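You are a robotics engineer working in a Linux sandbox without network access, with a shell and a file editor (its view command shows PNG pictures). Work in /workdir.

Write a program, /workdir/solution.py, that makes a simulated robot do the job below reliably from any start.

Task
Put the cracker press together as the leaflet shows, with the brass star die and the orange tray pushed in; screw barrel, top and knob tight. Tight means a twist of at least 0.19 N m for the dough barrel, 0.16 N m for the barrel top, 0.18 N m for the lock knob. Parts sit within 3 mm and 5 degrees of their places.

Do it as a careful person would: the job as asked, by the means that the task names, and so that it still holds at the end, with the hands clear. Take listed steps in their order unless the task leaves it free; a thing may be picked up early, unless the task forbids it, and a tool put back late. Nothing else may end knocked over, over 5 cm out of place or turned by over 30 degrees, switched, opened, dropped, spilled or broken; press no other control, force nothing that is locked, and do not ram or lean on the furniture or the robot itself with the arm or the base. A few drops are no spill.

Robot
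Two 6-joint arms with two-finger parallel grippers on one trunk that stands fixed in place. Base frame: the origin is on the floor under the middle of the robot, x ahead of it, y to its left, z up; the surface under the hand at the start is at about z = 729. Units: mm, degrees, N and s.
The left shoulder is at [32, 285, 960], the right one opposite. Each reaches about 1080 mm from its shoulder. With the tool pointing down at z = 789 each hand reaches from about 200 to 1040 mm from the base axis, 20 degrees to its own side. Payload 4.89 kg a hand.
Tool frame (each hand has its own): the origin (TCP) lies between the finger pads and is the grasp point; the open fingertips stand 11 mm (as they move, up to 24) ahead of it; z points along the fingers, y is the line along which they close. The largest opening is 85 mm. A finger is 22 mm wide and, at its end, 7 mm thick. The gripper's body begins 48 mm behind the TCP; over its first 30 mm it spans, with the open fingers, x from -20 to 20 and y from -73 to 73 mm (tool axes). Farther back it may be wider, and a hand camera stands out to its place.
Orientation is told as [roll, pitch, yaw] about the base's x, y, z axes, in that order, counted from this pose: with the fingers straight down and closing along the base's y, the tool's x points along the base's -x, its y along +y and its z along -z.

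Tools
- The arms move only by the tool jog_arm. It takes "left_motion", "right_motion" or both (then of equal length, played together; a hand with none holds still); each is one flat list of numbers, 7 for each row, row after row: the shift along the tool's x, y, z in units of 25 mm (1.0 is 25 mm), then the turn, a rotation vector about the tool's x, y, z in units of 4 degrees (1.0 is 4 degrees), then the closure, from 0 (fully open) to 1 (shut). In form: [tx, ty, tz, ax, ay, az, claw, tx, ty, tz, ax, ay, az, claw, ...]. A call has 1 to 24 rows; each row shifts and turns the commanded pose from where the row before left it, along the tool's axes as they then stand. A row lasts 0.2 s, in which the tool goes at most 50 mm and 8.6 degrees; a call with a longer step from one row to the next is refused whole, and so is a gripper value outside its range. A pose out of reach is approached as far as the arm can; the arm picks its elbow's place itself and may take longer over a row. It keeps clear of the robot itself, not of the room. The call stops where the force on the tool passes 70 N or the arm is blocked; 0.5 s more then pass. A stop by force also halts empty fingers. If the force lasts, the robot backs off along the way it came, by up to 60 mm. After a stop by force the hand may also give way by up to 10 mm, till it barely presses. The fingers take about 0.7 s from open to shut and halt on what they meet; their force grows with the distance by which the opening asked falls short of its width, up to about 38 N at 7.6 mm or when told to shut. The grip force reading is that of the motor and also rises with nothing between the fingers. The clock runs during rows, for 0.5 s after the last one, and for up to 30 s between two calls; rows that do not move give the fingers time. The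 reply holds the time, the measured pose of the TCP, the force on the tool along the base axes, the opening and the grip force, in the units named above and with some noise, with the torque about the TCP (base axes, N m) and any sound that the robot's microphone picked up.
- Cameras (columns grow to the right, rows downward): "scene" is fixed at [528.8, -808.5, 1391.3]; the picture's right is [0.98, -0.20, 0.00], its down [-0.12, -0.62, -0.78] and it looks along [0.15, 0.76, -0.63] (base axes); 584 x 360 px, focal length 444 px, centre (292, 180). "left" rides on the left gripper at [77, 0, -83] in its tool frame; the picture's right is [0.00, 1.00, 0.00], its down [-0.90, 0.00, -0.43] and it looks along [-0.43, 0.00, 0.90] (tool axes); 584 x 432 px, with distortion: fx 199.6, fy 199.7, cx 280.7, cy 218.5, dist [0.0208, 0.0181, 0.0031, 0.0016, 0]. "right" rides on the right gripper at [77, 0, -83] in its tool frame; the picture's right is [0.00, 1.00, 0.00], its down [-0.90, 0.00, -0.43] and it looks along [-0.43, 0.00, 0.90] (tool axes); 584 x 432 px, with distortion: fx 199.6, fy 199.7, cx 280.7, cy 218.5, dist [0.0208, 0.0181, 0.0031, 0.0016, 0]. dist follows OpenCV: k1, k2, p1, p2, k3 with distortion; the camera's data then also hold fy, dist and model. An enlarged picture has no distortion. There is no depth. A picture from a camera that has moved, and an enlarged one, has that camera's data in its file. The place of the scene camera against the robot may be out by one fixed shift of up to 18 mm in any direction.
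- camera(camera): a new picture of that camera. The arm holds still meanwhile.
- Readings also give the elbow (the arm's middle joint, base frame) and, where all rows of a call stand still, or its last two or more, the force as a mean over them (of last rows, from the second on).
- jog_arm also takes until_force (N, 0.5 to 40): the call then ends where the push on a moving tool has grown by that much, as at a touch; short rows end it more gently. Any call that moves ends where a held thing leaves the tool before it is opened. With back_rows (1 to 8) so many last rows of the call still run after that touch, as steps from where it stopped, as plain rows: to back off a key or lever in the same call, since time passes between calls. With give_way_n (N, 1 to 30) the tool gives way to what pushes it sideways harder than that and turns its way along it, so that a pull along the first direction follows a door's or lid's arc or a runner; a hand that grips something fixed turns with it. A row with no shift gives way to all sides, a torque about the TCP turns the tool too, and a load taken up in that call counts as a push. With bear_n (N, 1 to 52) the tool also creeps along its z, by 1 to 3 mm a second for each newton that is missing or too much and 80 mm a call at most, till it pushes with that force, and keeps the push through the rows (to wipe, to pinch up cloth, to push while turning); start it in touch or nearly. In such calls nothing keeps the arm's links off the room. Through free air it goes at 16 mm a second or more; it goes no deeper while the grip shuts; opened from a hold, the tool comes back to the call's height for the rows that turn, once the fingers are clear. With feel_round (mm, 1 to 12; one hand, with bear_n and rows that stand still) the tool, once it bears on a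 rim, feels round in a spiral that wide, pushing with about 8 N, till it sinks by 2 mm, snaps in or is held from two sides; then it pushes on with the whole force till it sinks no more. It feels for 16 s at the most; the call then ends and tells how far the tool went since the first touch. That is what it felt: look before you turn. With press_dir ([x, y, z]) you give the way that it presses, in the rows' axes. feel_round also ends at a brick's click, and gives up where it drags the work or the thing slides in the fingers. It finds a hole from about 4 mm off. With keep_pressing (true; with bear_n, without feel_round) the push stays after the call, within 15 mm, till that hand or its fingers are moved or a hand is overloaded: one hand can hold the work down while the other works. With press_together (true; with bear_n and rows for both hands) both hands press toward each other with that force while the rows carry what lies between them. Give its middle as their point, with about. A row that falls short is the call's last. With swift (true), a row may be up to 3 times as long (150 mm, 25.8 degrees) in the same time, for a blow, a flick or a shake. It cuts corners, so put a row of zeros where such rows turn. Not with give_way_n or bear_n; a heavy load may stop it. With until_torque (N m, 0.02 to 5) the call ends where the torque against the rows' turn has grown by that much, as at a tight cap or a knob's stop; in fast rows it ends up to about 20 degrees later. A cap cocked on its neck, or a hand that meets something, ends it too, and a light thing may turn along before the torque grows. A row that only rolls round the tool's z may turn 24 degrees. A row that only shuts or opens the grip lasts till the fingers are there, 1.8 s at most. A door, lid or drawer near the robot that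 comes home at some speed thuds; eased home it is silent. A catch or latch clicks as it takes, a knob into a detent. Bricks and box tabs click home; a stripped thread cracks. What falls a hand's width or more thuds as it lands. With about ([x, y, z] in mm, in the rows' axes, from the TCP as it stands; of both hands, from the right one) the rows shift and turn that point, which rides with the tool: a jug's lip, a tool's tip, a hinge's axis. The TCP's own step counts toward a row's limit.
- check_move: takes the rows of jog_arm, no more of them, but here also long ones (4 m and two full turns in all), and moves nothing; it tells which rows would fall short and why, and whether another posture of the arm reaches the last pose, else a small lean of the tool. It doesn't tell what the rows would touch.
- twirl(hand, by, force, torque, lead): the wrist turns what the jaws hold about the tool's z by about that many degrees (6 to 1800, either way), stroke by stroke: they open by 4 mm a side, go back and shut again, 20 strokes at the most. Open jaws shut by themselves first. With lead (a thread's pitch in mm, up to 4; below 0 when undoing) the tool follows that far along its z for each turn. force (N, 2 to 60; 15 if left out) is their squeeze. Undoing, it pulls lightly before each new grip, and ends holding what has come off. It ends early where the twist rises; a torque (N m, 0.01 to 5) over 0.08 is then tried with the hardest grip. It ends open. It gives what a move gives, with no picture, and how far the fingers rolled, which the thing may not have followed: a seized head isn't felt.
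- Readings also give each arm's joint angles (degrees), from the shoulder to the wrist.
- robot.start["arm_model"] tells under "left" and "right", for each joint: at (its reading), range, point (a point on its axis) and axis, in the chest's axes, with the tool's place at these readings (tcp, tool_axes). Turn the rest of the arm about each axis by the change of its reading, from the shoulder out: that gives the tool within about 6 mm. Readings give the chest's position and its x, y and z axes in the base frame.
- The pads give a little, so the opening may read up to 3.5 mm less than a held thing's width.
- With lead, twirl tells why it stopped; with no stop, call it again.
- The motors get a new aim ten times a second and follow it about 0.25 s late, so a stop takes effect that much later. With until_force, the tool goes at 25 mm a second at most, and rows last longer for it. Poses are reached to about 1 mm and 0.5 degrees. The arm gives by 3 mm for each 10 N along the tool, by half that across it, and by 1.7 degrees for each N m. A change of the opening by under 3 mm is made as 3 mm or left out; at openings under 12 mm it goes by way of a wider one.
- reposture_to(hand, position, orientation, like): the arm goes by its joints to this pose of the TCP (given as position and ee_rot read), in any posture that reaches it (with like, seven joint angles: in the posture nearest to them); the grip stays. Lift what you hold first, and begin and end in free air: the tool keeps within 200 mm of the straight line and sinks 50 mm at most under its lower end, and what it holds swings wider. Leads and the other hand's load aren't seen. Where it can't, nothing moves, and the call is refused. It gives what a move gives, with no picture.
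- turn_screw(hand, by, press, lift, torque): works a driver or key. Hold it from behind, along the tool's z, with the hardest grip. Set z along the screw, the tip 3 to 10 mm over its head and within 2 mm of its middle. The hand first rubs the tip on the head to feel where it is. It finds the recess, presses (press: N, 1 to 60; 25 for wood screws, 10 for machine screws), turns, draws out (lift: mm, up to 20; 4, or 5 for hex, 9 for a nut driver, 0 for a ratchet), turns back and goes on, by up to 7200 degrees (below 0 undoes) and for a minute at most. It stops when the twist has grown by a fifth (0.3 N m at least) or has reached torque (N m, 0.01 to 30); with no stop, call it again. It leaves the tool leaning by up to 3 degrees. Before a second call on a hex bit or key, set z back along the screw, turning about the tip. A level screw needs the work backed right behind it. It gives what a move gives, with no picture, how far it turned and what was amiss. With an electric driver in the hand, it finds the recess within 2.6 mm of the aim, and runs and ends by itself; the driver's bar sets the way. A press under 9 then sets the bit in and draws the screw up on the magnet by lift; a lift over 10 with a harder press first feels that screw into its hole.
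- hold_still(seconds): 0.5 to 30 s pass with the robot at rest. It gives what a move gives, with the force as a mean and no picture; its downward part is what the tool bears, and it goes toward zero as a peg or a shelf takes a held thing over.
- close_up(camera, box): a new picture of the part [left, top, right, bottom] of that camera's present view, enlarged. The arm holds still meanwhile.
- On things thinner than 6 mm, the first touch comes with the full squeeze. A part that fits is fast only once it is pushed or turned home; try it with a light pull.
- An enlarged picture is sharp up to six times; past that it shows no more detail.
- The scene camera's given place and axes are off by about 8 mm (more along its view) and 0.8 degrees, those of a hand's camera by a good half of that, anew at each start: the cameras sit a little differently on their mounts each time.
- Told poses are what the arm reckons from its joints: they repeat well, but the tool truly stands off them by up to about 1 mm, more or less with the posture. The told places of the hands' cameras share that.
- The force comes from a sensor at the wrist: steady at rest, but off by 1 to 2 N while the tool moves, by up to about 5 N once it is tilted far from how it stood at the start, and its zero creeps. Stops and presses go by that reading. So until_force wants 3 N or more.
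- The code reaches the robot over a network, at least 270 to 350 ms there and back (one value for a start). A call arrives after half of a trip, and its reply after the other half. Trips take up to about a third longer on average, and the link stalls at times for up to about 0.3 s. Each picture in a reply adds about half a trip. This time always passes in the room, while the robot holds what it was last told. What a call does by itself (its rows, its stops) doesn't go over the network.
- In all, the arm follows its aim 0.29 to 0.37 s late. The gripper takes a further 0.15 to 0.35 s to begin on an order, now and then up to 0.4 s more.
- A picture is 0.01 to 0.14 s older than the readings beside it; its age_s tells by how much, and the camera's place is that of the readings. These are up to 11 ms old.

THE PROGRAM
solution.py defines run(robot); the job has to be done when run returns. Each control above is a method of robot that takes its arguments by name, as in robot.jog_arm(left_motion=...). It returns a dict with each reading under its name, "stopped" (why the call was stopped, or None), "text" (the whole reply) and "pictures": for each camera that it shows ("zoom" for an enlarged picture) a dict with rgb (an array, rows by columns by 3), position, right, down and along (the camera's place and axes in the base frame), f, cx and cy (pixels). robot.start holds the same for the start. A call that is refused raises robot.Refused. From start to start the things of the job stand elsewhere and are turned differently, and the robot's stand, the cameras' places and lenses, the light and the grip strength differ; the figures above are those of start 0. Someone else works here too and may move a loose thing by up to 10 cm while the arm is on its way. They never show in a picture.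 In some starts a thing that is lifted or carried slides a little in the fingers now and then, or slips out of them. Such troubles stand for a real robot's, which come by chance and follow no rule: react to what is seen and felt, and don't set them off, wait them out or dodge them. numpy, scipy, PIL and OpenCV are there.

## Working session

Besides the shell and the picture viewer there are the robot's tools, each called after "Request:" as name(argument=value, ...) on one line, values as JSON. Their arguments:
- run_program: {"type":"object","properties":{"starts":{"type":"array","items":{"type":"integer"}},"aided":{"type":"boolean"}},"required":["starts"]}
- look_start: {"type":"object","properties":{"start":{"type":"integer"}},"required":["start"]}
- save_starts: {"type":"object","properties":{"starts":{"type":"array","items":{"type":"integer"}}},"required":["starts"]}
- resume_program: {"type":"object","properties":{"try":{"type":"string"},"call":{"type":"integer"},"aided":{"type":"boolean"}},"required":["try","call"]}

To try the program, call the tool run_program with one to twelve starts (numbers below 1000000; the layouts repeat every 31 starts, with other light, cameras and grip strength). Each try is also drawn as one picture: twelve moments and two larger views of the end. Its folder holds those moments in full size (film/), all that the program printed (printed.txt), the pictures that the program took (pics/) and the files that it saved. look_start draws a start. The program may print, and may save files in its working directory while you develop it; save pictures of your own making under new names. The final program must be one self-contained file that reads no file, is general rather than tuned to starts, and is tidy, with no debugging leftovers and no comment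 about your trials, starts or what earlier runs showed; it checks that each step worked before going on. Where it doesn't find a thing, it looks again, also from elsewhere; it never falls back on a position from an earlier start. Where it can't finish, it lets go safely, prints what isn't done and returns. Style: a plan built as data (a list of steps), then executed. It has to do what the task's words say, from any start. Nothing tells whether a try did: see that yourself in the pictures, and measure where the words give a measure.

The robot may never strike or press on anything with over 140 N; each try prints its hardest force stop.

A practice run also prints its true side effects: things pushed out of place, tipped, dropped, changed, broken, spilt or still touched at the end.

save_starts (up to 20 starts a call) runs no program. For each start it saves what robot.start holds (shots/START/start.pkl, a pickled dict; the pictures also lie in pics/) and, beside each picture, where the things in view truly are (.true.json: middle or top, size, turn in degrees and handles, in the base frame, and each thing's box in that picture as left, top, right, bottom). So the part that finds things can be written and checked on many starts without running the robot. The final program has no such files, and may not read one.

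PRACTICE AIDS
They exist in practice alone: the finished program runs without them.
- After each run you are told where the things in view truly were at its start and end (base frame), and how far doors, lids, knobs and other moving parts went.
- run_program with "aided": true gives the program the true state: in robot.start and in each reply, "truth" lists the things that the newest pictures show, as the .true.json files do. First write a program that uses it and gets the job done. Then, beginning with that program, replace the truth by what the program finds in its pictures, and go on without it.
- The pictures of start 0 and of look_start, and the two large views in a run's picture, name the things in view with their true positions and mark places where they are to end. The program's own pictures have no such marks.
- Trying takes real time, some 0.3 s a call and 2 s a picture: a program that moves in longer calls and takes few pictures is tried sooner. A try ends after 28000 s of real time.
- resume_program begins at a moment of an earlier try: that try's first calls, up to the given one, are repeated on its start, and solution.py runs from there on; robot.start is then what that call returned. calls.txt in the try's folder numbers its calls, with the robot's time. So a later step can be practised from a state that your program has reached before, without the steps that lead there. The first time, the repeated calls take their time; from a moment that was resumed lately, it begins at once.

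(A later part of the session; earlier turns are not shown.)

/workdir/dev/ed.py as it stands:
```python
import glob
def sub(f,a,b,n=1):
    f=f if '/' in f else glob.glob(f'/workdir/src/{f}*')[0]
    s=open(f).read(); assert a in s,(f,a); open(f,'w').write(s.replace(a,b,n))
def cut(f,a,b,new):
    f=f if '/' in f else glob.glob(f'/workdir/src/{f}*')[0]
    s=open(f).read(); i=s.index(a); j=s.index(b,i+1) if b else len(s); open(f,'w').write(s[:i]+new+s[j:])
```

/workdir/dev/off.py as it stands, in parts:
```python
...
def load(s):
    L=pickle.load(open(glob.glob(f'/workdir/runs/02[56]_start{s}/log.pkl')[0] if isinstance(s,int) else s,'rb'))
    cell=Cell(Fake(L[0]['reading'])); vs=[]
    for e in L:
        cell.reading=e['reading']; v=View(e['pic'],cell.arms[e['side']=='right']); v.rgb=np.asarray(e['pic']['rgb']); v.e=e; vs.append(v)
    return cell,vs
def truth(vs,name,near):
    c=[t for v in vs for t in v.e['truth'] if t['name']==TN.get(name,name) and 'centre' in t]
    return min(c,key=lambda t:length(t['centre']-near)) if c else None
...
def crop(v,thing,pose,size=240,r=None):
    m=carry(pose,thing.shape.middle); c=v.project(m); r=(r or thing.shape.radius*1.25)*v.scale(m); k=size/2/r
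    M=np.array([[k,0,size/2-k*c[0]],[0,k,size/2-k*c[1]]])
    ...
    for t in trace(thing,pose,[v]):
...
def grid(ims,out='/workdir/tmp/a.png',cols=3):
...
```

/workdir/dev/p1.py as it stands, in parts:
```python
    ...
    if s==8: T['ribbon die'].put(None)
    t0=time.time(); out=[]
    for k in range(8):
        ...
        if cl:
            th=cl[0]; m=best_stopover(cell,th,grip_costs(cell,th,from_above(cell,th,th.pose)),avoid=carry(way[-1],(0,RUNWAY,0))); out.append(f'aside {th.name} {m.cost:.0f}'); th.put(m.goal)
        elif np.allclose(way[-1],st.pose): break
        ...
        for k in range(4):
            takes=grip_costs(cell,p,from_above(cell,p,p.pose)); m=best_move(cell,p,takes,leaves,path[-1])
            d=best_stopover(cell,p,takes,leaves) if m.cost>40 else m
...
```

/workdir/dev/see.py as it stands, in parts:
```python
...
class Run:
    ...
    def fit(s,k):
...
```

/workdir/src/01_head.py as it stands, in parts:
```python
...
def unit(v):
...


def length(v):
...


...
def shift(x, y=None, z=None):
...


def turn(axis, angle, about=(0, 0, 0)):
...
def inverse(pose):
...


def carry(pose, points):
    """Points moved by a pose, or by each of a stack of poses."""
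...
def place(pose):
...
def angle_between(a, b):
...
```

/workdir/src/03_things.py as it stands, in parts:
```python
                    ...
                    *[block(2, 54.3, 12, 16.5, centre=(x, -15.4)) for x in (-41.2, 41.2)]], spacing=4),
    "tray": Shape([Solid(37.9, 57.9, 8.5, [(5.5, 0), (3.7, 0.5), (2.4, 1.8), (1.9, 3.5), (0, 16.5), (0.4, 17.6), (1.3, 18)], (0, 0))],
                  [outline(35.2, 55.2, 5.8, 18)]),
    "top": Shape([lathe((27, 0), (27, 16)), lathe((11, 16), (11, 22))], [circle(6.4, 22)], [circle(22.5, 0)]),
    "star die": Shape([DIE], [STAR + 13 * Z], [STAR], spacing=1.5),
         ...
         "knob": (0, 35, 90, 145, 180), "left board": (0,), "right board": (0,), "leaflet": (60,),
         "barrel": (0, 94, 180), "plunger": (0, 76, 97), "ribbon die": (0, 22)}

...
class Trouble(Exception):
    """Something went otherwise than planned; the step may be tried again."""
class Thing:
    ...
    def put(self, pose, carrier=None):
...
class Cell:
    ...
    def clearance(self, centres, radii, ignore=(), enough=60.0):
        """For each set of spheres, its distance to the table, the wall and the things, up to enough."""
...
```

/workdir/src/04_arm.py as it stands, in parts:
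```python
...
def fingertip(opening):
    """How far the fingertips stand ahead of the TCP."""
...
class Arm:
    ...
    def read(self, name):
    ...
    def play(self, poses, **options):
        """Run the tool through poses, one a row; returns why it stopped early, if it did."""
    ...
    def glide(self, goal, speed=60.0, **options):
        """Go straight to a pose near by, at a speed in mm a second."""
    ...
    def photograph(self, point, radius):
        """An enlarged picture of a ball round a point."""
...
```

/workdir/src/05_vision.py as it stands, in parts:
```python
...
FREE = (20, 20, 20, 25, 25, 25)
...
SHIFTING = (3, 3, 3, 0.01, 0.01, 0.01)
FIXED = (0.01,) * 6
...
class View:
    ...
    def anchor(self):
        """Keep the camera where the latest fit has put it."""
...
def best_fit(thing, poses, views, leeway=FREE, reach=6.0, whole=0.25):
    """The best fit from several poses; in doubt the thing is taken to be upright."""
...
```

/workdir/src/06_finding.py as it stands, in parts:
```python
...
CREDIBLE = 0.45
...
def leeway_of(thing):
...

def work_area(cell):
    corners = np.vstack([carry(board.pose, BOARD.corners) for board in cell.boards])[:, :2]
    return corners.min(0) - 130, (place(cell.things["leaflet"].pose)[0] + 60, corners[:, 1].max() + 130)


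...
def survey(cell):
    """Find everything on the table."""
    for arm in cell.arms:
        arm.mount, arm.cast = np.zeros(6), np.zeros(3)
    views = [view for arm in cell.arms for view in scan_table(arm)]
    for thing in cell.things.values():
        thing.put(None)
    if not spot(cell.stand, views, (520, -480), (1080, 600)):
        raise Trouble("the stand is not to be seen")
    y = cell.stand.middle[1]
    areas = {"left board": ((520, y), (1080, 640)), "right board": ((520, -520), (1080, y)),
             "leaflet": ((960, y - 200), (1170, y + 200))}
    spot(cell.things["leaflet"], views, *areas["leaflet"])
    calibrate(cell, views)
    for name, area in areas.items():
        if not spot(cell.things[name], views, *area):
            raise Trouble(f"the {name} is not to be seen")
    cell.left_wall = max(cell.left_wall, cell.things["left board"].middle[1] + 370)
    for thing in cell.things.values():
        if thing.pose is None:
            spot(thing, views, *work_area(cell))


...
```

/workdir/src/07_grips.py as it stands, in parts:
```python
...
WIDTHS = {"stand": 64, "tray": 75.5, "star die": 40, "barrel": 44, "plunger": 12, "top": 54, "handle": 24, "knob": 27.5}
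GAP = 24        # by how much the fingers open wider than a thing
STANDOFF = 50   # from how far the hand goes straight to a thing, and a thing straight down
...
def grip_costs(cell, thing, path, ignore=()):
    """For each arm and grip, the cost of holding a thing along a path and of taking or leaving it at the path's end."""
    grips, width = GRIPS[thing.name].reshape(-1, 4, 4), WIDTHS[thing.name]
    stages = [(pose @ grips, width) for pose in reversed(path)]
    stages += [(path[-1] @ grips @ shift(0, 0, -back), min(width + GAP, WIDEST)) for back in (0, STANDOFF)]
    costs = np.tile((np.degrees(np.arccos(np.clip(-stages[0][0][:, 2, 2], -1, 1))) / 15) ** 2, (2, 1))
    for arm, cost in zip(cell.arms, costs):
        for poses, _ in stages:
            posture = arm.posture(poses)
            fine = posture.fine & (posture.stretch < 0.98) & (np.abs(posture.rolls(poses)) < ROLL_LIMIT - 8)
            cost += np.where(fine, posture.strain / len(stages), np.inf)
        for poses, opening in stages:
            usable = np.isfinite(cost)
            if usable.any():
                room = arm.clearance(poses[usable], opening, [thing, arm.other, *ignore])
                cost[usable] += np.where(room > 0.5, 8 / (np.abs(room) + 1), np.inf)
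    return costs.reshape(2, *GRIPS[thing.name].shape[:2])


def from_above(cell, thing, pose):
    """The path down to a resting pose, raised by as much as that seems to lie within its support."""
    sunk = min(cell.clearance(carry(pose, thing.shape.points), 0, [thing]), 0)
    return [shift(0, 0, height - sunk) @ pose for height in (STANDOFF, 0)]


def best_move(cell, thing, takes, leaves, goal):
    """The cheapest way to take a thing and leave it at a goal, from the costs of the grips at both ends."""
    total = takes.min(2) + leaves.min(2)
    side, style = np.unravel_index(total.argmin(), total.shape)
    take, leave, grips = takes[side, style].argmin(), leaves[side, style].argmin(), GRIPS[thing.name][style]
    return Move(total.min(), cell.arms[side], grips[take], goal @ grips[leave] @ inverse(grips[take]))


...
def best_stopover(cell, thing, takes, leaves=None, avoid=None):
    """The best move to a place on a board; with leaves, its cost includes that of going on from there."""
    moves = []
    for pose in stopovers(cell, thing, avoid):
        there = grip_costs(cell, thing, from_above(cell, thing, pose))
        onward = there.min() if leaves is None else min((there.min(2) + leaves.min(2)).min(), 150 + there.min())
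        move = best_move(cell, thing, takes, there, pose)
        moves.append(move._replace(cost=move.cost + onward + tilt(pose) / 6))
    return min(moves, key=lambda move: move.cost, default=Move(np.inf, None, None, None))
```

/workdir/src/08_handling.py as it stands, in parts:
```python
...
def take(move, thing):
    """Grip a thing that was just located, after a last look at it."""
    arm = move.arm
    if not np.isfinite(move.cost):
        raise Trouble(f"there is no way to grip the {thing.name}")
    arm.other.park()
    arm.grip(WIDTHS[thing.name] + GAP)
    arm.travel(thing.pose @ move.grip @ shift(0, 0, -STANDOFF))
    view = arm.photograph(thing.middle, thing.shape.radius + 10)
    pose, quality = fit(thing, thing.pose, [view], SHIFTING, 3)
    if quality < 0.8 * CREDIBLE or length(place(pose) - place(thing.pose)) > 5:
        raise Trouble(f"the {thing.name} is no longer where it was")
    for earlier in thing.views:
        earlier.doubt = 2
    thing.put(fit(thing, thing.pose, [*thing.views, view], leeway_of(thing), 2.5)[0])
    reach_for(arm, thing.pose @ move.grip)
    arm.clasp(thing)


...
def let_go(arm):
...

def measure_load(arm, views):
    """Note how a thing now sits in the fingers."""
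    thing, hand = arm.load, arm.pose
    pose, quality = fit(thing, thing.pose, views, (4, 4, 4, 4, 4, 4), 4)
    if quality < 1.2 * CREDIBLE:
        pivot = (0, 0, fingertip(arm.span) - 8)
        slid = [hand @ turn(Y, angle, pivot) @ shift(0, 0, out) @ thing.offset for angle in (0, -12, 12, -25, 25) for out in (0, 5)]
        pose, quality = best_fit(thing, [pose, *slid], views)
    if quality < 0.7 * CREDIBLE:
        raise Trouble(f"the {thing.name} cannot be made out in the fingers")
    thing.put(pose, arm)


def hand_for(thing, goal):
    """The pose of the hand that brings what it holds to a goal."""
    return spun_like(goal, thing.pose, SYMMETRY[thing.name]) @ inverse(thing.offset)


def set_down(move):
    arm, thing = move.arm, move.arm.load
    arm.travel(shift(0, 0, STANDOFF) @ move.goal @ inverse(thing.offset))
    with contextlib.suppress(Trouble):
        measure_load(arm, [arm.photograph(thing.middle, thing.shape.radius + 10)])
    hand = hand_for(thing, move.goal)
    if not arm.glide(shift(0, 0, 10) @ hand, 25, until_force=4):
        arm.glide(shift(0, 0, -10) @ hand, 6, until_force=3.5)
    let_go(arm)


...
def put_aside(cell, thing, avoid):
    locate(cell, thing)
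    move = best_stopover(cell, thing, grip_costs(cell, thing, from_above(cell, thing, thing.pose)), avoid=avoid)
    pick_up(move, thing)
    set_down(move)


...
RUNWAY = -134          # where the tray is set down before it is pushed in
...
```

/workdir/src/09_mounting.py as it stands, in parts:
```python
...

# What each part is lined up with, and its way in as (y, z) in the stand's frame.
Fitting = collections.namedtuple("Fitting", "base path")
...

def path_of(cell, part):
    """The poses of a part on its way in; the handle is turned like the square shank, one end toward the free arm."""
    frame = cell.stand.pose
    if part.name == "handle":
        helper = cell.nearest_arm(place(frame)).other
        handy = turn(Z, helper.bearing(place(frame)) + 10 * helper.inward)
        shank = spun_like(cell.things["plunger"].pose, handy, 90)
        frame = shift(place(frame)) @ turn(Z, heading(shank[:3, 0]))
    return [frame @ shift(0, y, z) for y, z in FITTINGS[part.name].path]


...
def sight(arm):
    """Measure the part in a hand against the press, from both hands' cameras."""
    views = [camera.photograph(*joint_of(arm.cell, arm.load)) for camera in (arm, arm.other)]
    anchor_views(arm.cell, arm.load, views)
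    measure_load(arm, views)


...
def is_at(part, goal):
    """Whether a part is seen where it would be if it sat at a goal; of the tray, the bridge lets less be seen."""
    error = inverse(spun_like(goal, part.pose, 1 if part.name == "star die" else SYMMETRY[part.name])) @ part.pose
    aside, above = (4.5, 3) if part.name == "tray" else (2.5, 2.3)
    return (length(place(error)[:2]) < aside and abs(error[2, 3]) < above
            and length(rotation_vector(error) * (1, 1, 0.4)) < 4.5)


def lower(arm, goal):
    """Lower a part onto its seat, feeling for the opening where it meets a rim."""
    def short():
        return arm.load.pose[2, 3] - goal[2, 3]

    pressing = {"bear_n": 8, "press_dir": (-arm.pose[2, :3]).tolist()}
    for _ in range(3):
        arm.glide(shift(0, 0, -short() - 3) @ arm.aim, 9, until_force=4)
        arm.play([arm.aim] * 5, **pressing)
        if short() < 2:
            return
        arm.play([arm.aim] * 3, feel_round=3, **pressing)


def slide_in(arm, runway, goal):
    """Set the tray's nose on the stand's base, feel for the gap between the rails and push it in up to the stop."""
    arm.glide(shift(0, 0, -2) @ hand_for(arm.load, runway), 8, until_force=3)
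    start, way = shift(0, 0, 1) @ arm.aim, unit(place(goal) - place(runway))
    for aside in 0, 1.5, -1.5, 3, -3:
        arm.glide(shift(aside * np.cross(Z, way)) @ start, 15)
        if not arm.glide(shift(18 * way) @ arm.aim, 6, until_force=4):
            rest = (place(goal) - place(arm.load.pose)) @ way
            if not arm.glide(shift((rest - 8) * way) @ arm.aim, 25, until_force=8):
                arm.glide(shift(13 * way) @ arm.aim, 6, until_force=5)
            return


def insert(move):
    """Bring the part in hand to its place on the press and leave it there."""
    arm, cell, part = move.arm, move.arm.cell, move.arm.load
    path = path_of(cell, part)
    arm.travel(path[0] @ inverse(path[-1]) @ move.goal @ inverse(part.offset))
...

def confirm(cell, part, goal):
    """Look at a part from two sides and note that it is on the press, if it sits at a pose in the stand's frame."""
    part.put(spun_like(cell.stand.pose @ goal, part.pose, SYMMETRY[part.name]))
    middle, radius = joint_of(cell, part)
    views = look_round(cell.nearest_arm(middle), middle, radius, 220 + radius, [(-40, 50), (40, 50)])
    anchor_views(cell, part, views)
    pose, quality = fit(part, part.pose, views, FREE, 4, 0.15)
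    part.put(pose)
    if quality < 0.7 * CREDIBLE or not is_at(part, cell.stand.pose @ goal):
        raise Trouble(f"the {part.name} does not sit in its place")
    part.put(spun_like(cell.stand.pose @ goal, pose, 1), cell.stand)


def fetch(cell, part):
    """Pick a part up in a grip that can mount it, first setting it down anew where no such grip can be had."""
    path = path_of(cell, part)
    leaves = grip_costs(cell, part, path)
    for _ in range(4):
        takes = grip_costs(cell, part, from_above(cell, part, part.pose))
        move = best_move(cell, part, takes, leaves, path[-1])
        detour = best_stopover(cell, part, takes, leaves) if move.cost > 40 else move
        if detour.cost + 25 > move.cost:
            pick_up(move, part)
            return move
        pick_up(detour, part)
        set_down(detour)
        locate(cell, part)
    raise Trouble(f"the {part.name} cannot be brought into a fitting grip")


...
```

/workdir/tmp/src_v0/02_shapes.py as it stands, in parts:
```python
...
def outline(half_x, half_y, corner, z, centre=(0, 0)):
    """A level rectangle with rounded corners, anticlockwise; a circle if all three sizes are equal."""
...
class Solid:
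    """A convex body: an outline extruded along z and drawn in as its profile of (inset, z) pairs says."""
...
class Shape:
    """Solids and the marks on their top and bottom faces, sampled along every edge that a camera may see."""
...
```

```bash
cd /workdir && W=135 bash dev/lg 030_start14 5 | grep -v 'withdraw\| take '| head -20
```

```text
== 5 put the plunger in the barrel 267 cpu 31
 #86 study stand q 0.82 [674. -1.3 46.2] tilt 0.0 yaw 180.0 err [1. -0.3 -0.6] tilt 0 yaw 180.0
 #88 study plunger q 0.73 [808.5 167.9 73.6] tilt 0.1 yaw 3.0 err [-0.5 -0.1 -0.2] tilt 0 yaw -87.0
281 719s l reach_for.glide 14 [808.5 167.5 114.8] [0.1 0. 2.5] F [-0.6 -0.2 -0.1] Tz -0.01 w 35.6 5 
282 721s l clasp.grip 1 [808.5 167.5 114.9] [0.1 0. 2.5] F [-0.3 0. 0.4] Tz -0.01 w 12.0 19.1 
283 724s l pick_up.glide 12 [808.8 167.6 164.8] [0.1 0. 2.5] F [0.2 -0.4 -1.9] Tz -0.04 w 12.0 
284 730s l insert.travel 24 [659.6 69.5 279.8] [-0.1 0. -127.4] F [0. -0.2 -1.8] Tz -0.03 w 12.0 
285 734s l insert.travel 15 [674.8 -21.7 324.1] [-0.1 -0.3 179.8] F [0.6 -0.3 -1.9] Tz -0.04 w 12.0 
 #92 anchor_views barrel q 0.69 [673.5 -21.2 130.8] tilt 0.0 yaw 73.0 err [0.5 -0.2 -0.9] tilt 0 yaw -25.0
 #93 measure_load plunger q 0.71 [674.4 -21. 283.5] tilt 0.5 yaw 179.5 err [0.4 1. 1.7] tilt 0 yaw 94.0
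289 742s l insert.glide 8 [673.5 -22. 299.3] [-0.4 0.1 -179.7] F [0. -0.6 -0.9] Tz -0.03 w 12.0 6 
 #94 anchor_views barrel q 0.65 [673.5 -21.2 130.8] tilt 0.0 yaw 73.0 err [0.5 -0.2 -1.] tilt 0 yaw -25.0
 #95 measure_load plunger q 0.69 [673.4 -21.6 258.9] tilt 0.1 yaw 179.8 err [0.4 0.4 1.1] tilt 0 yaw 95.0
292 745s l insert.glide 6 [673.5 -21.7 293.6] [-0.4 0.1 -179.8] F [-0.3 -1. -1.7] Tz -0.02 w 12.0 
293 751s l lower.glide 24 [673.4 -21.5 251.6] [-0.4 0.1 -179.8] F [0.1 -0.3 -1.3] Tz -0.02 w 12.0 4 
294 757s l lower.glide 24 [673.5 -21.1 209.2] [-0.4 0.1 -179.8] F [0. -0.2 -0.9] Tz -0.02 w 12.0 4 
295 758s l lower.glide 6 [673.6 -21.1 208.8] [-0.3 0.2 -179.7] F [1. -0.2 0.5] Tz -0.02 w 12.0 4  4 : TOUCH
296 760s l insert.lower 5 [673.7 -21. 208.7] [-0.3 0.2 -179.8] F [-0.5 0.7 5.9] Tz -0.02 w 12.0 8 
297 777s l insert.lower 3 [673.9 -19.6 206.7] [-0.1 0.1 179.8] F [-0.3 -3.6 7.3] Tz 0.04 w 11.6 3 8 the left tool went since the first 
298 779s l lower.glide 5 [674. -18.6 206.8] [0.3 0.4 -179.6] F [-0.2 -3. 1.6] Tz 0.01 w 11.6 4  5 : TOUCH
```

```bash
cd /workdir && W=135 bash dev/lg 030_start7 3 | grep -v 'withdraw\| take '| head -18; W=135 bash dev/lg 030_start7 1 | grep -A6 'take stand' | tail -7;  W=135 bash dev/lg 030_start7 1 | grep  'slide_in'; for s in 3 14 2; do  bash dev/lg 030_start$s 1 | grep -c 'slide_in'; done; S=400 C=2 FULL=1 python dev/see.py 030_start7 $(grep 'study barrel' runs/030_start7/log.txt | tail -1 | sed 's/ *#\([0-9]*\).*/\1/')
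```

```text
== 3 set the barrel on the ring 161 cpu 29
 #64 study stand q 0.83 [798.6 -53.1 46.3] tilt 0.0 yaw -89.6 err [-0.4 -0.1 0.1] tilt 0 yaw -90.0
 #66 study barrel q 0.78 [762.4 -230.1 33.8] tilt 94.6 yaw 87.5 err [-0.6 -0.1 -0.3] tilt 94 yaw 82.0
173 462s r reach_for.glide 13 [767.9 -229.9 39.7] [2.2 19.9 0.8] F [0.6 -0.4 0.8] Tz 0.0 w 68.0 5 
174 465s r clasp.grip 1 [768. -230. 39.8] [2.1 19.9 0.7] F [1.2 -0.5 0.8] Tz 0.0 w 43.2 21.7 
175 468s r pick_up.glide 12 [768. -230.5 89.4] [2.2 19.8 0.7] F [0.3 -1. -3.9] Tz -0.04 w 43.2 
176 471s r insert.travel 24 [761.8 -209.1 156.9] [5.2 9. 2.] F [0.1 -0.8 0.6] Tz -0.02 w 34.6 heard: thud  8 : the held thing left the 
!! the barrel slipped out of the fingers
177 472s l let_go.grip 1 [430.6 399.9 348.1] [0.1 0.1 -0.1] F [0.7 0.5 0.6] Tz 0.01 w 85.1 
180 478s r let_go.grip 1 [762. -209.2 156.9] [5.2 8.9 2.] F [0.3 -0.7 0.7] Tz -0.01 w 58.7 
 #70 study stand q 0.82 [798.8 -53.1 46.3] tilt 0.0 yaw -89.6 err [-0.2 -0.1 0.1] tilt 0 yaw -90.0
 #72 study barrel q 0.16 [758.7 -209.4 149.9] tilt 94.0 yaw 87.3 err [-71.3 -40.4 124.8] tilt 94 yaw 113.0
 #74 search barrel q 0.71 [830.9 -168.9 24.8] tilt 94.4 yaw 92.4 err [0.9 0.1 -0.4] tilt 94 yaw 113.0
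 #75 study barrel q 0.76 [830. -169.2 25.3] tilt 94.6 yaw 91.6 err [0. -0.2 0.2] tilt 94 yaw 113.0
!! there is no way to grip the barrel
202 536s l let_go.grip 1 [430.3 400. 347.5] [0.1 0.1 -0.1] F [0.2 0. 0.7] Tz 0.0 w 85.1 
 #77 study stand q 0.83 [798.6 -53.1 46.5] tilt 0.0 yaw -89.6 err [-0.4 -0.1 0.3] tilt 0 yaw -90.0
 #79 study barrel q 0.75 [829.9 -169.3 25.7] tilt 94.7 yaw 91.2 err [-0.1 -0.3 0.5] tilt 94 yaw 113.0
111 294s l slide_in.glide 11 [641.4 -53.6 36.7] [-0.9 -12.4 0.1] F [0.2 0.5 1.] Tz 0.0 w 75.9 3  11 : TOUCH
112 296s l slide_in.glide 5 [641.6 -53.3 37.4] [-1.1 -12. 0.1] F [-0.1 0.6 1.1] Tz -0.02 w 75.9 
113 301s l slide_in.glide 19 [659.5 -53.2 38.2] [-1.2 -11.9 0.1] F [0.2 -0.1 0.1] Tz -0.01 w 75.9 4 
114 306s l slide_in.glide 21 [747.6 -53.5 38.] [-1.1 -11.9 0.2] F [0.1 0.8 0.8] Tz 0.03 w 75.9 8 
115 309s l slide_in.glide 14 [754.6 -53.5 38.2] [-1.1 -11.9 0.3] F [-1.2 0.2 -0.3] Tz 0.09 w 75.9 5  10 : TOUCH
5
9
9
```

View /workdir/tmp/a.png

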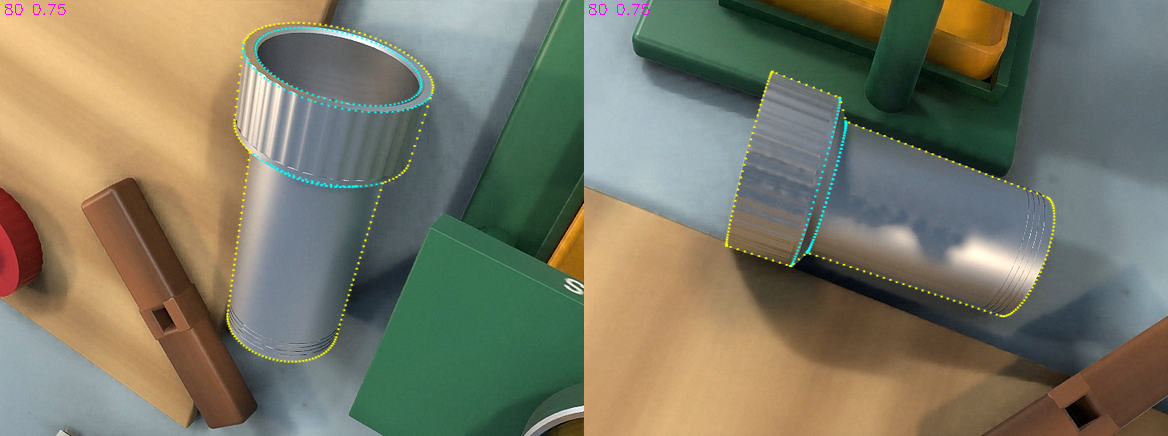

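```bash
cd /workdir && cat > dev/qs.py <<'E'
# qualities and errors of the fits, by caller and thing
import re,sys,glob,collections,numpy as np
S=collections.defaultdict(list)
for r in sys.argv[1:]:
  for f in glob.glob(f'/workdir/runs/{r}*/log.txt'):
    for l in open(f):
        m=re.match(r' +#\d+ (\w+) (.*) q ([\d.]+) .* err \[(.*?)\]',l)
        if m: S[m[1],m[2]].append([float(m[3]),*map(float,m[4].split())])
for k,v in sorted(S.items()):
    if k[0] in('search','calibrate'): continue
    v=np.array(v); e=np.linalg.norm(v[:,1:],axis=1); g=v[e<4]; b=v[e>=4]
    if len(g): print(*k,len(g),'q',np.percentile(g[:,0],[0,50]).round(2),'xy %.1f'%np.hypot(g[:,1],g[:,2]).max(),'z',np.percentile(g[:,3],[0,50,100]).round(1),*(['bad',len(b),b[:,0].max()] if len(b) else []))
E
python dev/qs.py 029 030; grep -h -B1 'slipped' runs/02[789]*/log.txt runs/030*/log.txt | grep -v '^--\|^!!' | cut -c1-60 | head; grep -c slipped runs/02[789]*/log.txt | tr '\n' ' '; for s in 14 2; do  W=130 bash dev/lg 030_start$s 1 | grep  'slide_in' | tail -7; done
```

```text
__init__ barrel 7 q [0.76 0.78] xy 1.1 z [-0.9 -0.5  0.4]
anchor_views barrel 21 q [0.62 0.74] xy 0.9 z [-1.4 -0.9 -0.6]
anchor_views stand 84 q [0.44 0.74] xy 2.0 z [-1.   0.2  2. ] bad 1 0.24
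confirm barrel 8 q [0.76 0.78] xy 1.1 z [-1.4 -1.2 -0.2]
confirm star die 6 q [0.87 0.89] xy 1.1 z [-0.7 -0.3  0.4]
confirm tray 6 q [0.63 0.68] xy 3.7 z [-2.4 -0.5  1.4] bad 1 0.58
measure_load barrel 17 q [0.67 0.75] xy 1.9 z [-0.8  0.   1. ]
measure_load plunger 22 q [0.12 0.69] xy 3.0 z [-1.4  1.   1.7] bad 12 0.55
measure_load star die 18 q [0.83 0.85] xy 1.2 z [-0.1  0.8  1.5]
measure_load tray 37 q [0.54 0.69] xy 3.5 z [-1.5  0.6  2. ] bad 1 0.28
study barrel 20 q [0.63 0.76] xy 1.4 z [-0.7 -0.1  0.5] bad 2 0.16
study plunger 12 q [0.59 0.73] xy 0.8 z [-1.6 -0.6 -0.2] bad 12 0.41
study stand 96 q [0.52 0.83] xy 1.1 z [-0.8 -0.3  0.8] bad 4 0.18
study star die 14 q [0.89 0.93] xy 0.7 z [-0.5  0.2  0.9] bad 2 0.06
study tray 26 q [0.68 0.77] xy 2.0 z [0.5 0.8 1.9]
take barrel 16 q [0.67 0.77] xy 2.6 z [-0.8  0.2  1. ]
take plunger 12 q [0.6  0.76] xy 1.5 z [-2.2 -1.6 -0.6]
take stand 12 q [0.79 0.83] xy 1.0 z [-0.4  0.2  0.5] bad 1 0.08
take star die 14 q [0.83 0.92] xy 0.9 z [-0.1  0.6  1.9]
take tray 26 q [0.77 0.81] xy 2.2 z [0.3 1.6 2.9]
132 346s l pick_up.glide 12 [834.3 169.6  64.9] [ -0.1 -12. 
161 418s l pick_up.glide 12 [834.2 170.1  78.4] [ -0.1 -11.8
176 471s r insert.travel 24 [ 761.8 -209.1  156.9] [5.2 9.  
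runs/028_start0/log.txt:0 runs/028_start15/log.txt:2 runs/029_start14/log.txt:0 runs/029_start2/log.txt:0 runs/029_start3/log.txt:0 runs/029_start7/log.txt:0 130 343s l slide_in.glide 19 [674. 149.5 35.9] [0.2 0.1 -89.8] F [-0.1 1.2 -0.2] Tz 0.06 w 76.0 4  9 : TOUCH
131 345s l slide_in.glide 5 [676.3 154. 37.3] [0.2 0.1 -90.4] F [0. 0.4 -0.5] Tz -0.02 w 76.0 
132 347s l slide_in.glide 19 [676.4 150.1 36.9] [0.2 0.1 -90.3] F [-0.9 0.6 -0.6] Tz 0.04 w 76.0 4  8 : TOUCH
133 349s l slide_in.glide 5 [673.6 154.1 36.5] [0.2 0.1 -89.9] F [0. 0.1 -0.6] Tz -0.01 w 76.0 
134 354s l slide_in.glide 19 [672.9 136.5 36.4] [0.2 0.1 -89.9] F [-0.1 0.7 -0.5] Tz 0.0 w 76.0 4 
135 359s l slide_in.glide 21 [672.9 48.1 36.3] [0.2 0.1 -89.9] F [-0.4 0.9 -0.6] Tz 0.02 w 76.0 8 
136 362s l slide_in.glide 14 [673.9 41.1 36.5] [0.2 0.2 -90.1] F [-0.5 1.6 -1.2] Tz -0.11 w 76.0 5  10 : TOUCH
111 294s r slide_in.glide 19 [845.5 -106.9 36.1] [-0.1 0. 163.7] F [1.8 -0.3 -0.8] Tz 0.01 w 76.0 4  9 : TOUCH
112 296s r slide_in.glide 5 [850.8 -109.3 35.7] [-0.3 -0.1 163.5] F [-0.2 0.8 0.6] Tz -0.03 w 76.0 
113 298s r slide_in.glide 19 [845.3 -107.8 35.5] [-0.3 0. 163.7] F [1.9 -0.7 0.1] Tz 0.04 w 76.0 4  9 : TOUCH
114 300s r slide_in.glide 6 [851.6 -106.7 35.5] [-0.3 0.1 163.6] F [0.3 0.2 -0.8] Tz 0.0 w 76.0 
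115 305s r slide_in.glide 19 [835.1 -101.7 35.7] [-0.3 0.1 163.1] F [0.7 -0.1 -1.5] Tz 0.0 w 76.0 4 
116 310s r slide_in.glide 21 [749.1 -75.4 36.1] [-0.1 0.2 163.2] F [1.8 0.2 1.9] Tz 0.04 w 76.0 8 
117 313s r slide_in.glide 14 [741.6 -73.7 36.2] [-0.2 0.2 163.4] F [2.5 0. -0.1] Tz 0.03 w 76.0 5  10 : TOUCH
```

```bash
cd /workdir && cat > tmp/t.py <<'E'
__name__='x'
exec(open('/workdir/dev/see.py').read())
for r in ['028_start0','028_start15','029_start14','029_start2','029_start3','030_start14','030_start2','030_start3','030_start7']:
    R=Run(r)
    for k,f in enumerate(R.fits):
        if f['tag']=='confirm' and f['name']=='tray':
            cell,vs,th,f=R.fit(k); goal=f['args'][0]
            for v in vs: v.anchor()
            o=[]
            for lee,reach in ((FREE,4),(FREE,2),(SHIFTING,3),(FIXED,1)):
                p,q=fit(th,goal,vs,lee,reach,0.15); e=inverse(goal)@p
                o.append(f'{place(e).round(1)} {q:.2f}')
            p,q=fit(th,goal@shift(0,5,0),vs,SHIFTING,3,0.15); o.append(f'off5: {place(inverse(goal@shift(0,5,0))@p).round(1)} {q:.2f}')
            print(r,*o,sep=' | ')
E
python tmp/t.py | sed 's/  */ /g'
```

```text
028_start0 | [ 0.9 -2.1 0.2] 0.64 | [ 0.3 0.9 -0.4] 0.60 | [ 2. -2.5 0.8] 0.60 | [-0. 0. 0.] 0.50 | off5: [2.1 0.6 1.4] 0.41
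028_start15 | [ 1.3 0.4 -1.5] 0.57 | [ 1.3 -0.4 -1.4] 0.59 | [ 0.9 -0.2 -1.8] 0.58 | [ 0. 0. -0.] 0.45 | off5: [ 0.9 -1.2 -1.4] 0.61
029_start14 | [-1. 0.4 -0.2] 0.68 | [-1. 0.5 -0.2] 0.68 | [-1.3 0.3 0. ] 0.61 | [-0. 0. -0.] 0.50 | off5: [-1.5 -4.6 0.5] 0.66
029_start2 | [ 1.2 -0.1 -0.1] 0.70 | [ 1.3 -0.2 -0.1] 0.70 | [ 1.1 0. -0.5] 0.65 | [ 0. -0. -0.] 0.57 | off5: [ 1. -2.3 -0.5] 0.57
029_start3 | [-2.6 -3.1 -0. ] 0.63 | [ 1. 1.3 -2.5] 0.63 | [-2.5 -1.4 0.5] 0.59 | [-0. 0. -0.] 0.40 | off5: [-2.6 -1.5 0.8] 0.53
030_start14 | [ 1.8 0.9 -2.5] 0.66 | [ 0.5 0.9 -3. ] 0.68 | [ 1.3 0.6 -2.7] 0.63 | [-0. -0. -0.] 0.53 | off5: [ 0.2 -2.1 -1.3] 0.49
030_start2 | [ 0.4 -0.3 -0.5] 0.70 | [ 0.3 -0.3 -0.5] 0.71 | [ 0.7 -0.1 -0.9] 0.63 | [ 0. -0. -0.] 0.58 | off5: [ 0.3 -2. -1.4] 0.56
030_start3 | [-2.5 -2.2 0.9] 0.60 | [-2.8 -1.9 1.8] 0.56 | [-2.1 -1.4 0.7] 0.58 | [-0. -0. -0.] 0.43 | off5: [-2.5 -2.7 1.3] 0.53
030_start7 | [ 0.1 2.3 -2.1] 0.69 | [ 0.3 1.7 -2.3] 0.70 | [-0.3 2.3 -0.3] 0.65 | [-0. 0. -0.] 0.53 | off5: [-0.3 -2.6 -0.2] 0.65
```

```bash
cd /workdir && cat > tmp/t.py <<'E'
__name__='x'
exec(open('/workdir/dev/see.py').read())
ims=[]
for r,j in [('029_start3',0),('030_start14',1),('030_start7',0)]:
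    R=Run(r)
    k=[k for k,f in enumerate(R.fits) if f['tag']=='confirm' and f['name']=='tray'][0]
    cell,vs,th,f=R.fit(k); goal=f['args'][0]
    ims.append(crop(vs[j],th,goal,500,70))
grid(ims,cols=3)
E
python tmp/t.py
```

```text
(no output)
```

View /workdir/tmp/a.png

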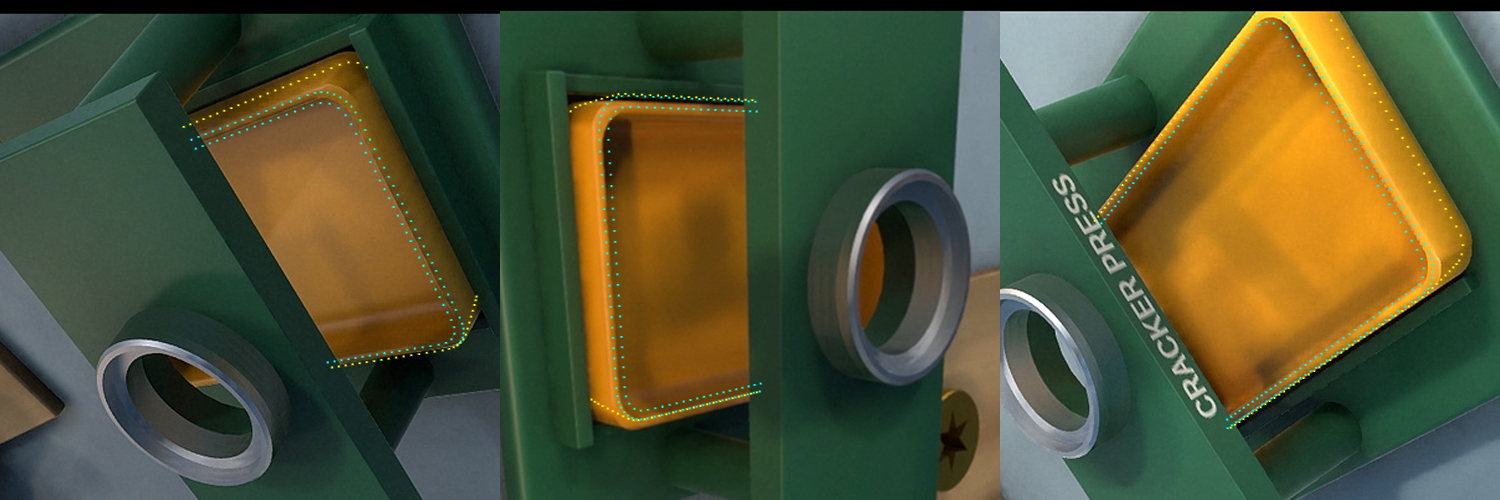

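```bash
cd /workdir && cat > tmp/t.py <<'E'
__name__='x'
exec(open('/workdir/dev/see.py').read())
C=[]
for r in ['028_start0','028_start15','029_start14','029_start2','029_start3','030_start14','030_start2','030_start3','030_start7']:
    R=Run(r); seen=set()
    for k,f in enumerate(R.fits):
        if f['name']=='tray' and f['tag'] in('confirm','study','measure_load') and f['tag'] not in seen and f['q']>0.5:
            seen.add(f['tag']); cell,vs,th,f=R.fit(k)
            if f['tag']!='study':
                for v in vs: v.anchor()
            C.append((vs,th,f,np.array(vs[-1].truth['catch tray']['centre'])))
def shape(p):
    hx,hy,c,taper,rb,h,rt,inner=p
    return Shape([Solid(hx,hy,c,[(taper+rb,0),(taper+0.3*rb,0.3*rb),(taper,rb),(0,h-rt),(0.3*rt,h-0.3*rt),(rt,h)],(0,0))],[outline(hx-inner,hy-inner,c-inner,h-0.5)])
def ev(p,show=0):
    s=shape(p); out=[]
    for vs,th,f,t in C:
        th.shape=s; pose=f['args'][0] if f['tag']=='confirm' else f['pose']
        pose,q=fit(th,pose,vs,FREE,4,0.15); e=carry(pose,(0,0,9))-t; out.append([q,*e])
        if show and f['tag']=='confirm': print(f['tag'],round(q,2),e.round(1),place(inverse(f['args'][0])@pose).round(1))
    o=np.array(out)
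    if show: print(o.mean(0),np.sqrt((o[:,1:]**2).mean(0)))
    return o[:,0].mean()-0.05*np.sqrt((o[:,1:]**2).sum(1).mean())
p=np.array([38,58,8.5,1,2,18,1.3,2.7]); best=ev(p); print(best)
for st in (1,0.5,0.25):
    for i in range(8):
        for d in (1,-1):
            while True:
                n=p.copy(); n[i]+=d*st*(0.5 if i in(0,1,6) else 1)
                if n[3]<0 or n[4]<0.3 or n[6]<0.2: break
                v=ev(n)
                if v<=best: break
                p,best=n,v
    print(p,best,flush=True)
ev(p,1)
E
time python tmp/t.py | sed 's/  */ /g'
```

```text
0.7409538958533264
[38. 58.5 7.5 1. 2. 18. 1.3 2.7] 0.7582914690137033
[38. 58.25 7.5 1. 2. 18. 1.3 2.7 ] 0.7650478716947469
[38. 58.25 7.5 1. 2. 18. 1.18 2.7 ] 0.7653218907106338
confirm 0.73 [-1.3 0.4 0.9] [-0.3 -1.7 -0.2]
confirm 0.78 [-0.4 0.6 -0.2] [ 0.7 2.6 -1.2]
confirm 0.82 [ 0.3 0.3 -0.8] [ 1.1 -0.1 -0.7]
confirm 0.82 [-1.1 -0.3 0.5] [ 1.1 -0.5 0.6]
confirm 0.78 [-1.7 -0.5 1.7] [-1.3 -1.3 0.3]
confirm 0.78 [ 0.9 -0.2 -0.5] [ 1.7 -0.4 -0.5]
confirm 0.82 [-1.2 -0.1 -0. ] [ 0.3 -0.3 0. ]
confirm 0.77 [-1.4 0.4 1.2] [-0.5 -1.3 0.1]
confirm 0.82 [0.1 0.7 0. ] [-0.4 0.6 -0.5]
[ 0.83 -0.25 0.08 0.19] [0.73 0.42 0.85]
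real	0m37.609s
user	0m37.521s
sys	0m0.084s
```

```bash
cd /workdir && python - <<'E'
import sys; sys.path.insert(0,'dev')
from ed import *
cut('03','    "tray": Shape(','    "top": Shape(','''    "tray": Shape([Solid(38, 58.2, 7.5, [(3, 0), (1.6, 0.6), (1, 2), (0, 16.8), (0.4, 17.6), (1.2, 18)], (0, 0))],
                  [outline(35.3, 55.5, 4.8, 17.5)]),
''')
sub('03','"plunger": (0, 76, 97)','"plunger": (0, 28, 55, 76, 97)')
sub('07','GAP = 24 ','GAP = 13 ')
sub('07','np.where(room > 0.5,','np.where(room > 1.2,')
cut('07','def from_above','def best_move','''def settle(cell, thing):
    """Bring a thing that is seen a little above or within its support to rest on it."""
    gap = cell.clearance(carry(thing.pose, thing.shape.points), 0, [thing])
    if abs(gap) < 4:
        thing.put(shift(0, 0, -gap) @ thing.pose)


def from_above(pose):
    """The path down to a resting pose."""
    return [shift(0, 0, STANDOFF) @ pose, pose]


''')
sub('07','from_above(cell, thing, pose))','from_above(pose))')
sub('08','from_above(cell, thing, thing.pose)','from_above(thing.pose)')
sub('09','from_above(cell, part, part.pose)','from_above(part.pose)')
sub('/workdir/dev/p1.py','from_above(cell,th,th.pose)','from_above(th.pose)')
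sub('/workdir/dev/p1.py','takes=grip_costs(cell,p,from_above(cell,p,p.pose))','settle(cell,p); takes=grip_costs(cell,p,from_above(p.pose))')
E
grep -n "boards\|BOARD" src/*.py | cut -c1-140; grep -h "search .* board" runs/030*/log.txt | cut -c1-80
```

```text
src/03_things.py:6:BOARD = Shape([block(100, 140, 0, 8)], spacing=8)
src/03_things.py:19:    "left board": BOARD,
src/03_things.py:20:    "right board": BOARD,
src/03_things.py:90:        self.boards = [thing for thing in self.things.values() if thing.shape is BOARD]
src/05_vision.py:65:            if other is not thing and other.pose is not None and other.shape is not BOARD:
src/05_vision.py:269:        if new and (shape is BOARD or cell.clearance(carry(pose, shape.skin), 0, [thing]) > -8):
src/06_finding.py:31:    return LEVEL if thing.shape is BOARD or thing.name == "stand" else FREE
src/06_finding.py:43:    corners = np.vstack([carry(board.pose, BOARD.corners) for board in cell.boards])[:, :2]
src/07_grips.py:92:    for turned, board in itertools.product(turns, cell.boards):
src/07_grips.py:94:        pose[2, 3] += BOARD.height - carry(pose, thing.shape.corners)[:, 2].min()
src/07_grips.py:97:        inside = (BOARD.corners.max(0) - np.abs(carry(inverse(board.pose), skin)))[..., :2].min((1, 2))
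src/07_grips.py:99:                       for other in cell.obstacles([thing, *cell.boards])], 0)
src/08_handling.py:110:    fixed = np.vstack([carry(thing.pose, thing.shape.points) for thing in [*cell.boards, cell.things["leaflet"]]])
src/08_handling.py:131:        clutter = blockers(cell, stand.shape, way, 12, cell.boards) if cost else []
src/08_handling.py:133:            clutter += blockers(cell, tray.shape, [way[-1] @ shift(0, RUNWAY, 12)], 18, [tray, *cell.boards])
   #14 search left board q 0.70 [828.9 204.5   3.8] tilt 0.0 yaw 93.3 
   #15 search right board q 0.74 [ 719.7 -223.3    3.3] tilt 0.0 yaw 87.7 
   #14 search left board q 0.81 [779.4 212.3   3.3] tilt 0.0 yaw 71.9 
   #15 search right board q 0.81 [ 734.6 -265.6    3.2] tilt 0.0 yaw 77.0 
   #14 search left board q 0.76 [763.3 264.9   3.1] tilt 0.0 yaw 87.0 
   #15 search right board q 0.77 [ 725.6 -237.4    3.4] tilt 0.0 yaw 92.5 
   #14 search left board q 0.69 [863.3 181.1   3.4] tilt 0.0 yaw 96.4 
   #15 search right board q 0.75 [ 836.8 -295.1    3.1] tilt 0.0 yaw 85.1 
```

```bash
cd /workdir && python - <<'E'
import sys; sys.path.insert(0,'dev')
from ed import *
cut('07','def settle','def best_move','''def resting_costs(cell, thing, pose):
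    """The costs of the grips that take a thing straight up from a pose, or set it straight down there."""
    return grip_costs(cell, thing, [shift(0, 0, STANDOFF) @ pose, pose])


''')
sub('07','grip_costs(cell, thing, from_above(pose))','resting_costs(cell, thing, pose)')
sub('08','''    move = best_stopover(cell, thing, grip_costs(cell, thing, from_above(thing.pose)), avoid=avoid)''','''    settle(cell, thing)
    move = best_stopover(cell, thing, resting_costs(cell, thing, thing.pose), avoid=avoid)''')
sub('09','''        takes = grip_costs(cell, part, from_above(part.pose))''','''        settle(cell, part)
        takes = resting_costs(cell, part, part.pose)''')
sub('/workdir/dev/p1.py','grip_costs(cell,th,from_above(th.pose))','resting_costs(cell,th,th.pose)')
sub('/workdir/dev/p1.py','grip_costs(cell,p,from_above(p.pose))','resting_costs(cell,p,p.pose)')
sub('/workdir/dev/p1.py','    t0=time.time(); out=[]','    t0=time.time(); out=[]; [settle(cell,b) for b in cell.boards]')
sub('06','def work_area','''def settle(cell, thing):
    """Bring a thing that is seen a little above or within its support to rest on it."""
    gap = cell.clearance(carry(thing.pose, thing.shape.points), 0, [thing])
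    if abs(gap) < 4 and thing is not cell.stand:
        thing.put(shift(0, 0, -gap) @ thing.pose)


def work_area''')
sub('06','''            raise Trouble(f"the {name} is not to be seen")
''','''            raise Trouble(f"the {name} is not to be seen")
        settle(cell, cell.things[name])
''')
sub('08','''leeway_of(thing), 2.5)[0])
''','''leeway_of(thing), 2.5)[0])
    settle(arm.cell, thing)
''')
cut('08','def measure_load','def hand_for','''def measure_load(arm, views):
    """Note how a thing now sits in the fingers, if the views show it; tells whether they do."""
    thing, hand = arm.load, arm.pose
    pose, quality = fit(thing, thing.pose, views, (4, 4, 4, 4, 4, 4), 4)
    if quality < 1.35 * CREDIBLE:
        pivot = (0, 0, fingertip(arm.span) - 8)
        slid = [hand @ turn(Y, angle, pivot) @ shift(0, 0, out) @ thing.offset
                for angle in (0, -12, 12, -25, 25) for out in (0, 7, -7)]
        pose, quality = best_fit(thing, [pose, *slid], views)
    seen = quality > CREDIBLE and abs(angle_between(pose[:3, 2], hand[:3, 1]) - 90) < 3.5
    if seen:
        thing.put(pose, arm)
    return seen


''')
sub('08','''    with contextlib.suppress(Trouble):
        measure_load(arm, [arm.photograph(thing.middle, thing.shape.radius + 10)])''','''    measure_load(arm, [arm.photograph(thing.middle, thing.shape.radius + 10)])''')
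cut('09','# What each part is lined','def path_of','''# What each part is lined up with, its way in as (y, z) in the stand's frame, and a height
# over its seat that it cannot come down to while it is caught on a rim.
Fitting = collections.namedtuple("Fitting", "base path slack")
FITTINGS = {
    "tray": Fitting("stand", [(RUNWAY, 105), (RUNWAY, 28), (RUNWAY, 12), (-19, 12)], 2.5),
    "star die": Fitting("stand", [(0, 130), (0, 104), (0, 88)], 2.1),
    "barrel": Fitting("stand", [(0, 140), (0, 113), (0, 85.4)], 2.8),
    "plunger": Fitting("barrel", [(0, 215), (0, 194), (0, 102)], 5),
    "top": Fitting("barrel", [(0, 255), (0, 242), (0, 173.8)], 3.5),
    "handle": Fitting("top", [(0, 255), (0, 242), (0, 205.5)], 4),
    "knob": Fitting("top", [(0, 255), (0, 242), (0, 227.5)], 2.8),
}


''')
sub('09','''    """Measure the part in a hand against the press, from both hands' cameras."""''','''    """Measure the part in a hand against the press, from both hands' cameras; tells whether it was seen."""''')
sub('09','''    measure_load(arm, views)''','''    return measure_load(arm, views)''')
sub('09','''    """Whether a part is seen where it would be if it sat at a goal; of the tray, the bridge lets less be seen."""''','''    """Whether a part is where it would be if it sat at a goal; of the tray, the bridge lets less be seen."""''')
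sub('09','''    aside, above = (4.5, 3) if part.name == "tray" else (2.5, 2.3)
    return (length(place(error)[:2]) < aside and abs(error[2, 3]) < above
''','''    aside = 3.5 if part.name == "tray" else 2.5
    return (length(place(error)[:2]) < aside and abs(error[2, 3]) < FITTINGS[part.name].slack
''')
cut('09','def lower','def slide_in','''def lower(arm, goal):
    """Lower a part onto its seat, feeling for the opening where it meets a rim; tells whether it went straight in."""
    def height():
        return arm.load.pose[2, 3] - goal[2, 3]

    pressing = {"bear_n": 6, "press_dir": (-arm.pose[2, :3]).tolist()}
    for again in range(3):
        arm.glide(shift(0, 0, -height() - 3) @ arm.aim, 9, until_force=4)
        arm.play([arm.aim] * 5, **pressing)
        if height() < FITTINGS[arm.load.name].slack:
            return not again
        arm.play([arm.aim] * 3, feel_round=3, **pressing)
    return False


''')
sub('09','for aside in 0, 1.5, -1.5, 3, -3:','for aside in 0, -1.2, 1.2, -2.4, 2.4, -3.6, 3.6:')
sub('09','''            if not arm.glide(shift((rest - 8) * way) @ arm.aim, 25, until_force=8):
                arm.glide(shift(13 * way) @ arm.aim, 6, until_force=5)
            return
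''','''            return (arm.glide(shift((rest - 8) * way) @ arm.aim, 25, until_force=8)
                    or arm.glide(shift(13 * way) @ arm.aim, 6, until_force=5))
    return False
''')
cut('09','    for _ in range(3):\n        arm.glide(hand_for','def confirm','''    for _ in range(3):
        arm.glide(hand_for(part, path_of(cell, part)[1]), 25, until_force=6)
        if not sight(arm) or length(place(part.offset @ move.grip)) > 7:
            raise Trouble(f"the {part.name} has slid in the fingers")
        path = path_of(cell, part)
        arm.glide(shift(0, 0, -6) @ hand_for(part, path[1]), 15)
        felt_home = (slide_in if part.name == "tray" else lower)(arm, *path[2:])
        if not (felt_home and is_at(part, path[-1])):
            sight(arm)
        if is_at(part, path_of(cell, part)[-1]):
            return let_go(arm)
        withdraw(arm)
    raise Trouble(f"the {part.name} does not go in")


def withdraw(arm):
    """Take the part in hand back out of the press, if it is in it."""
    path = [place(pose) for pose in path_of(arm.cell, arm.load)]
    for outer, inner in reversed(list(zip(path[1:], path[2:]))):
        way, along = outer - place(arm.load.pose), unit(outer - inner)
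        if 0 < way @ along < length(outer - inner) + 8 and length(np.cross(way, along)) < 15:
            arm.glide(shift(way @ along * along) @ arm.aim, 25, until_force=15)


''')
E
(for g in "0 1 2 3 4 5 6 7" "8 9 10 11 12 13 14 15"; do python dev/p1.py $g 2>&1 | sed 's/star die/die/; s/| //g; s/([0-9]*s)//' | cut -c1-330 & done; wait)
```

```text
8  d=[807, 1007] tray l0/7 die l12/8 barrel r45/21 plunger l45/34>t0 l0/6 top l15/6 handle l0/7 knob l15/7 1s
9  d=[836, 786] tray l0/7 die l0/7 barrel r60/28 plunger l15/6 top r0/7 handle r0/7 knob r0/6 0s
10 slide [-100.   30.] 0 c5  d=[823, 884] tray l12/8 die l0/7 barrel r60/25 plunger l30/12 top r15/9 handle l15/7 knob l15/8 1s
11  d=[853, 975] tray l0/7 die l12/7 barrel r45/24 plunger l105/179>t97 l45/31>t0 l15/6 top l15/9 handle l15/10 knob r45/15 1s
12  d=[824, 1024] tray l0/12 die l0/7 barrel r105/44>t94 l45/23 plunger l15/6 top l15/11 handle l15/9 knob l30/11 1s
13  d=[857, 920] tray l0/7 die l12/7 barrel r120/57>t94 l60/25 plunger l120/185>t97 l60/33>t0 l15/6 top r30/14 handle l15/9 knob r30/14 1s
14 slide [-75.  -1.] 15 c2  d=[760, 721] tray l0/7 die l0/7 barrel r60/27 plunger l0/4 top r0/7 handle r0/7 knob l0/6 2s
15  d=[916, 818] tray l12/7 die r0/7 barrel r60/25 plunger l30/12 top r15/6 handle FAIL knob r15/8 0s
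0 slide [-65.   0.] -15 c2  d=[914, 807] tray l12/17 die l12/11 barrel r60/27 plunger r15/6 top r0/8 handle r15/8 knob r15/8 1s
1 slide [-180.   65.] -15 c3  d=[707, 874] tray l0/9 die l12/10 barrel r75/37 plunger l0/4 top l15/9 handle l0/6 knob r15/9 2s
2 slide [-180.   -0.] 0 c3  d=[785, 727] tray l0/17>t0 r0/13 die l0/7 barrel r60/25 plunger l105/177>t97 l45/29>t0 r0/4 top r0/6 handle r0/7 knob FAIL 2s
3  d=[854, 904] tray l12/13>t0 r12/8 die l12/7 barrel r45/21 plunger l15/6 top l15/7 handle r30/14 knob r15/13 0s
4 slide [-40.   0.] 0 c2  d=[825, 913] tray l0/6 die l0/7 barrel r45/21 plunger l15/6 top l15/8 handle l15/8 knob r30/13 1s
5 slide [-55.   0.] -15 c2  d=[860, 750] tray r38/28 die r0/7 barrel r45/21 plunger l15/8 top r0/7 handle r0/7 knob r0/6 1s
6  d=[917, 835] tray l12/9 die r12/7 barrel r60/25 plunger l30/12 top r15/6 handle r15/11 knob r15/8 0s
7 slide [-140.   45.] 0 c4  d=[831, 818] tray l12/8 die l12/8 barrel r60/33 plunger l30/12 top r15/8 handle r15/8 knob r15/7 1s
```

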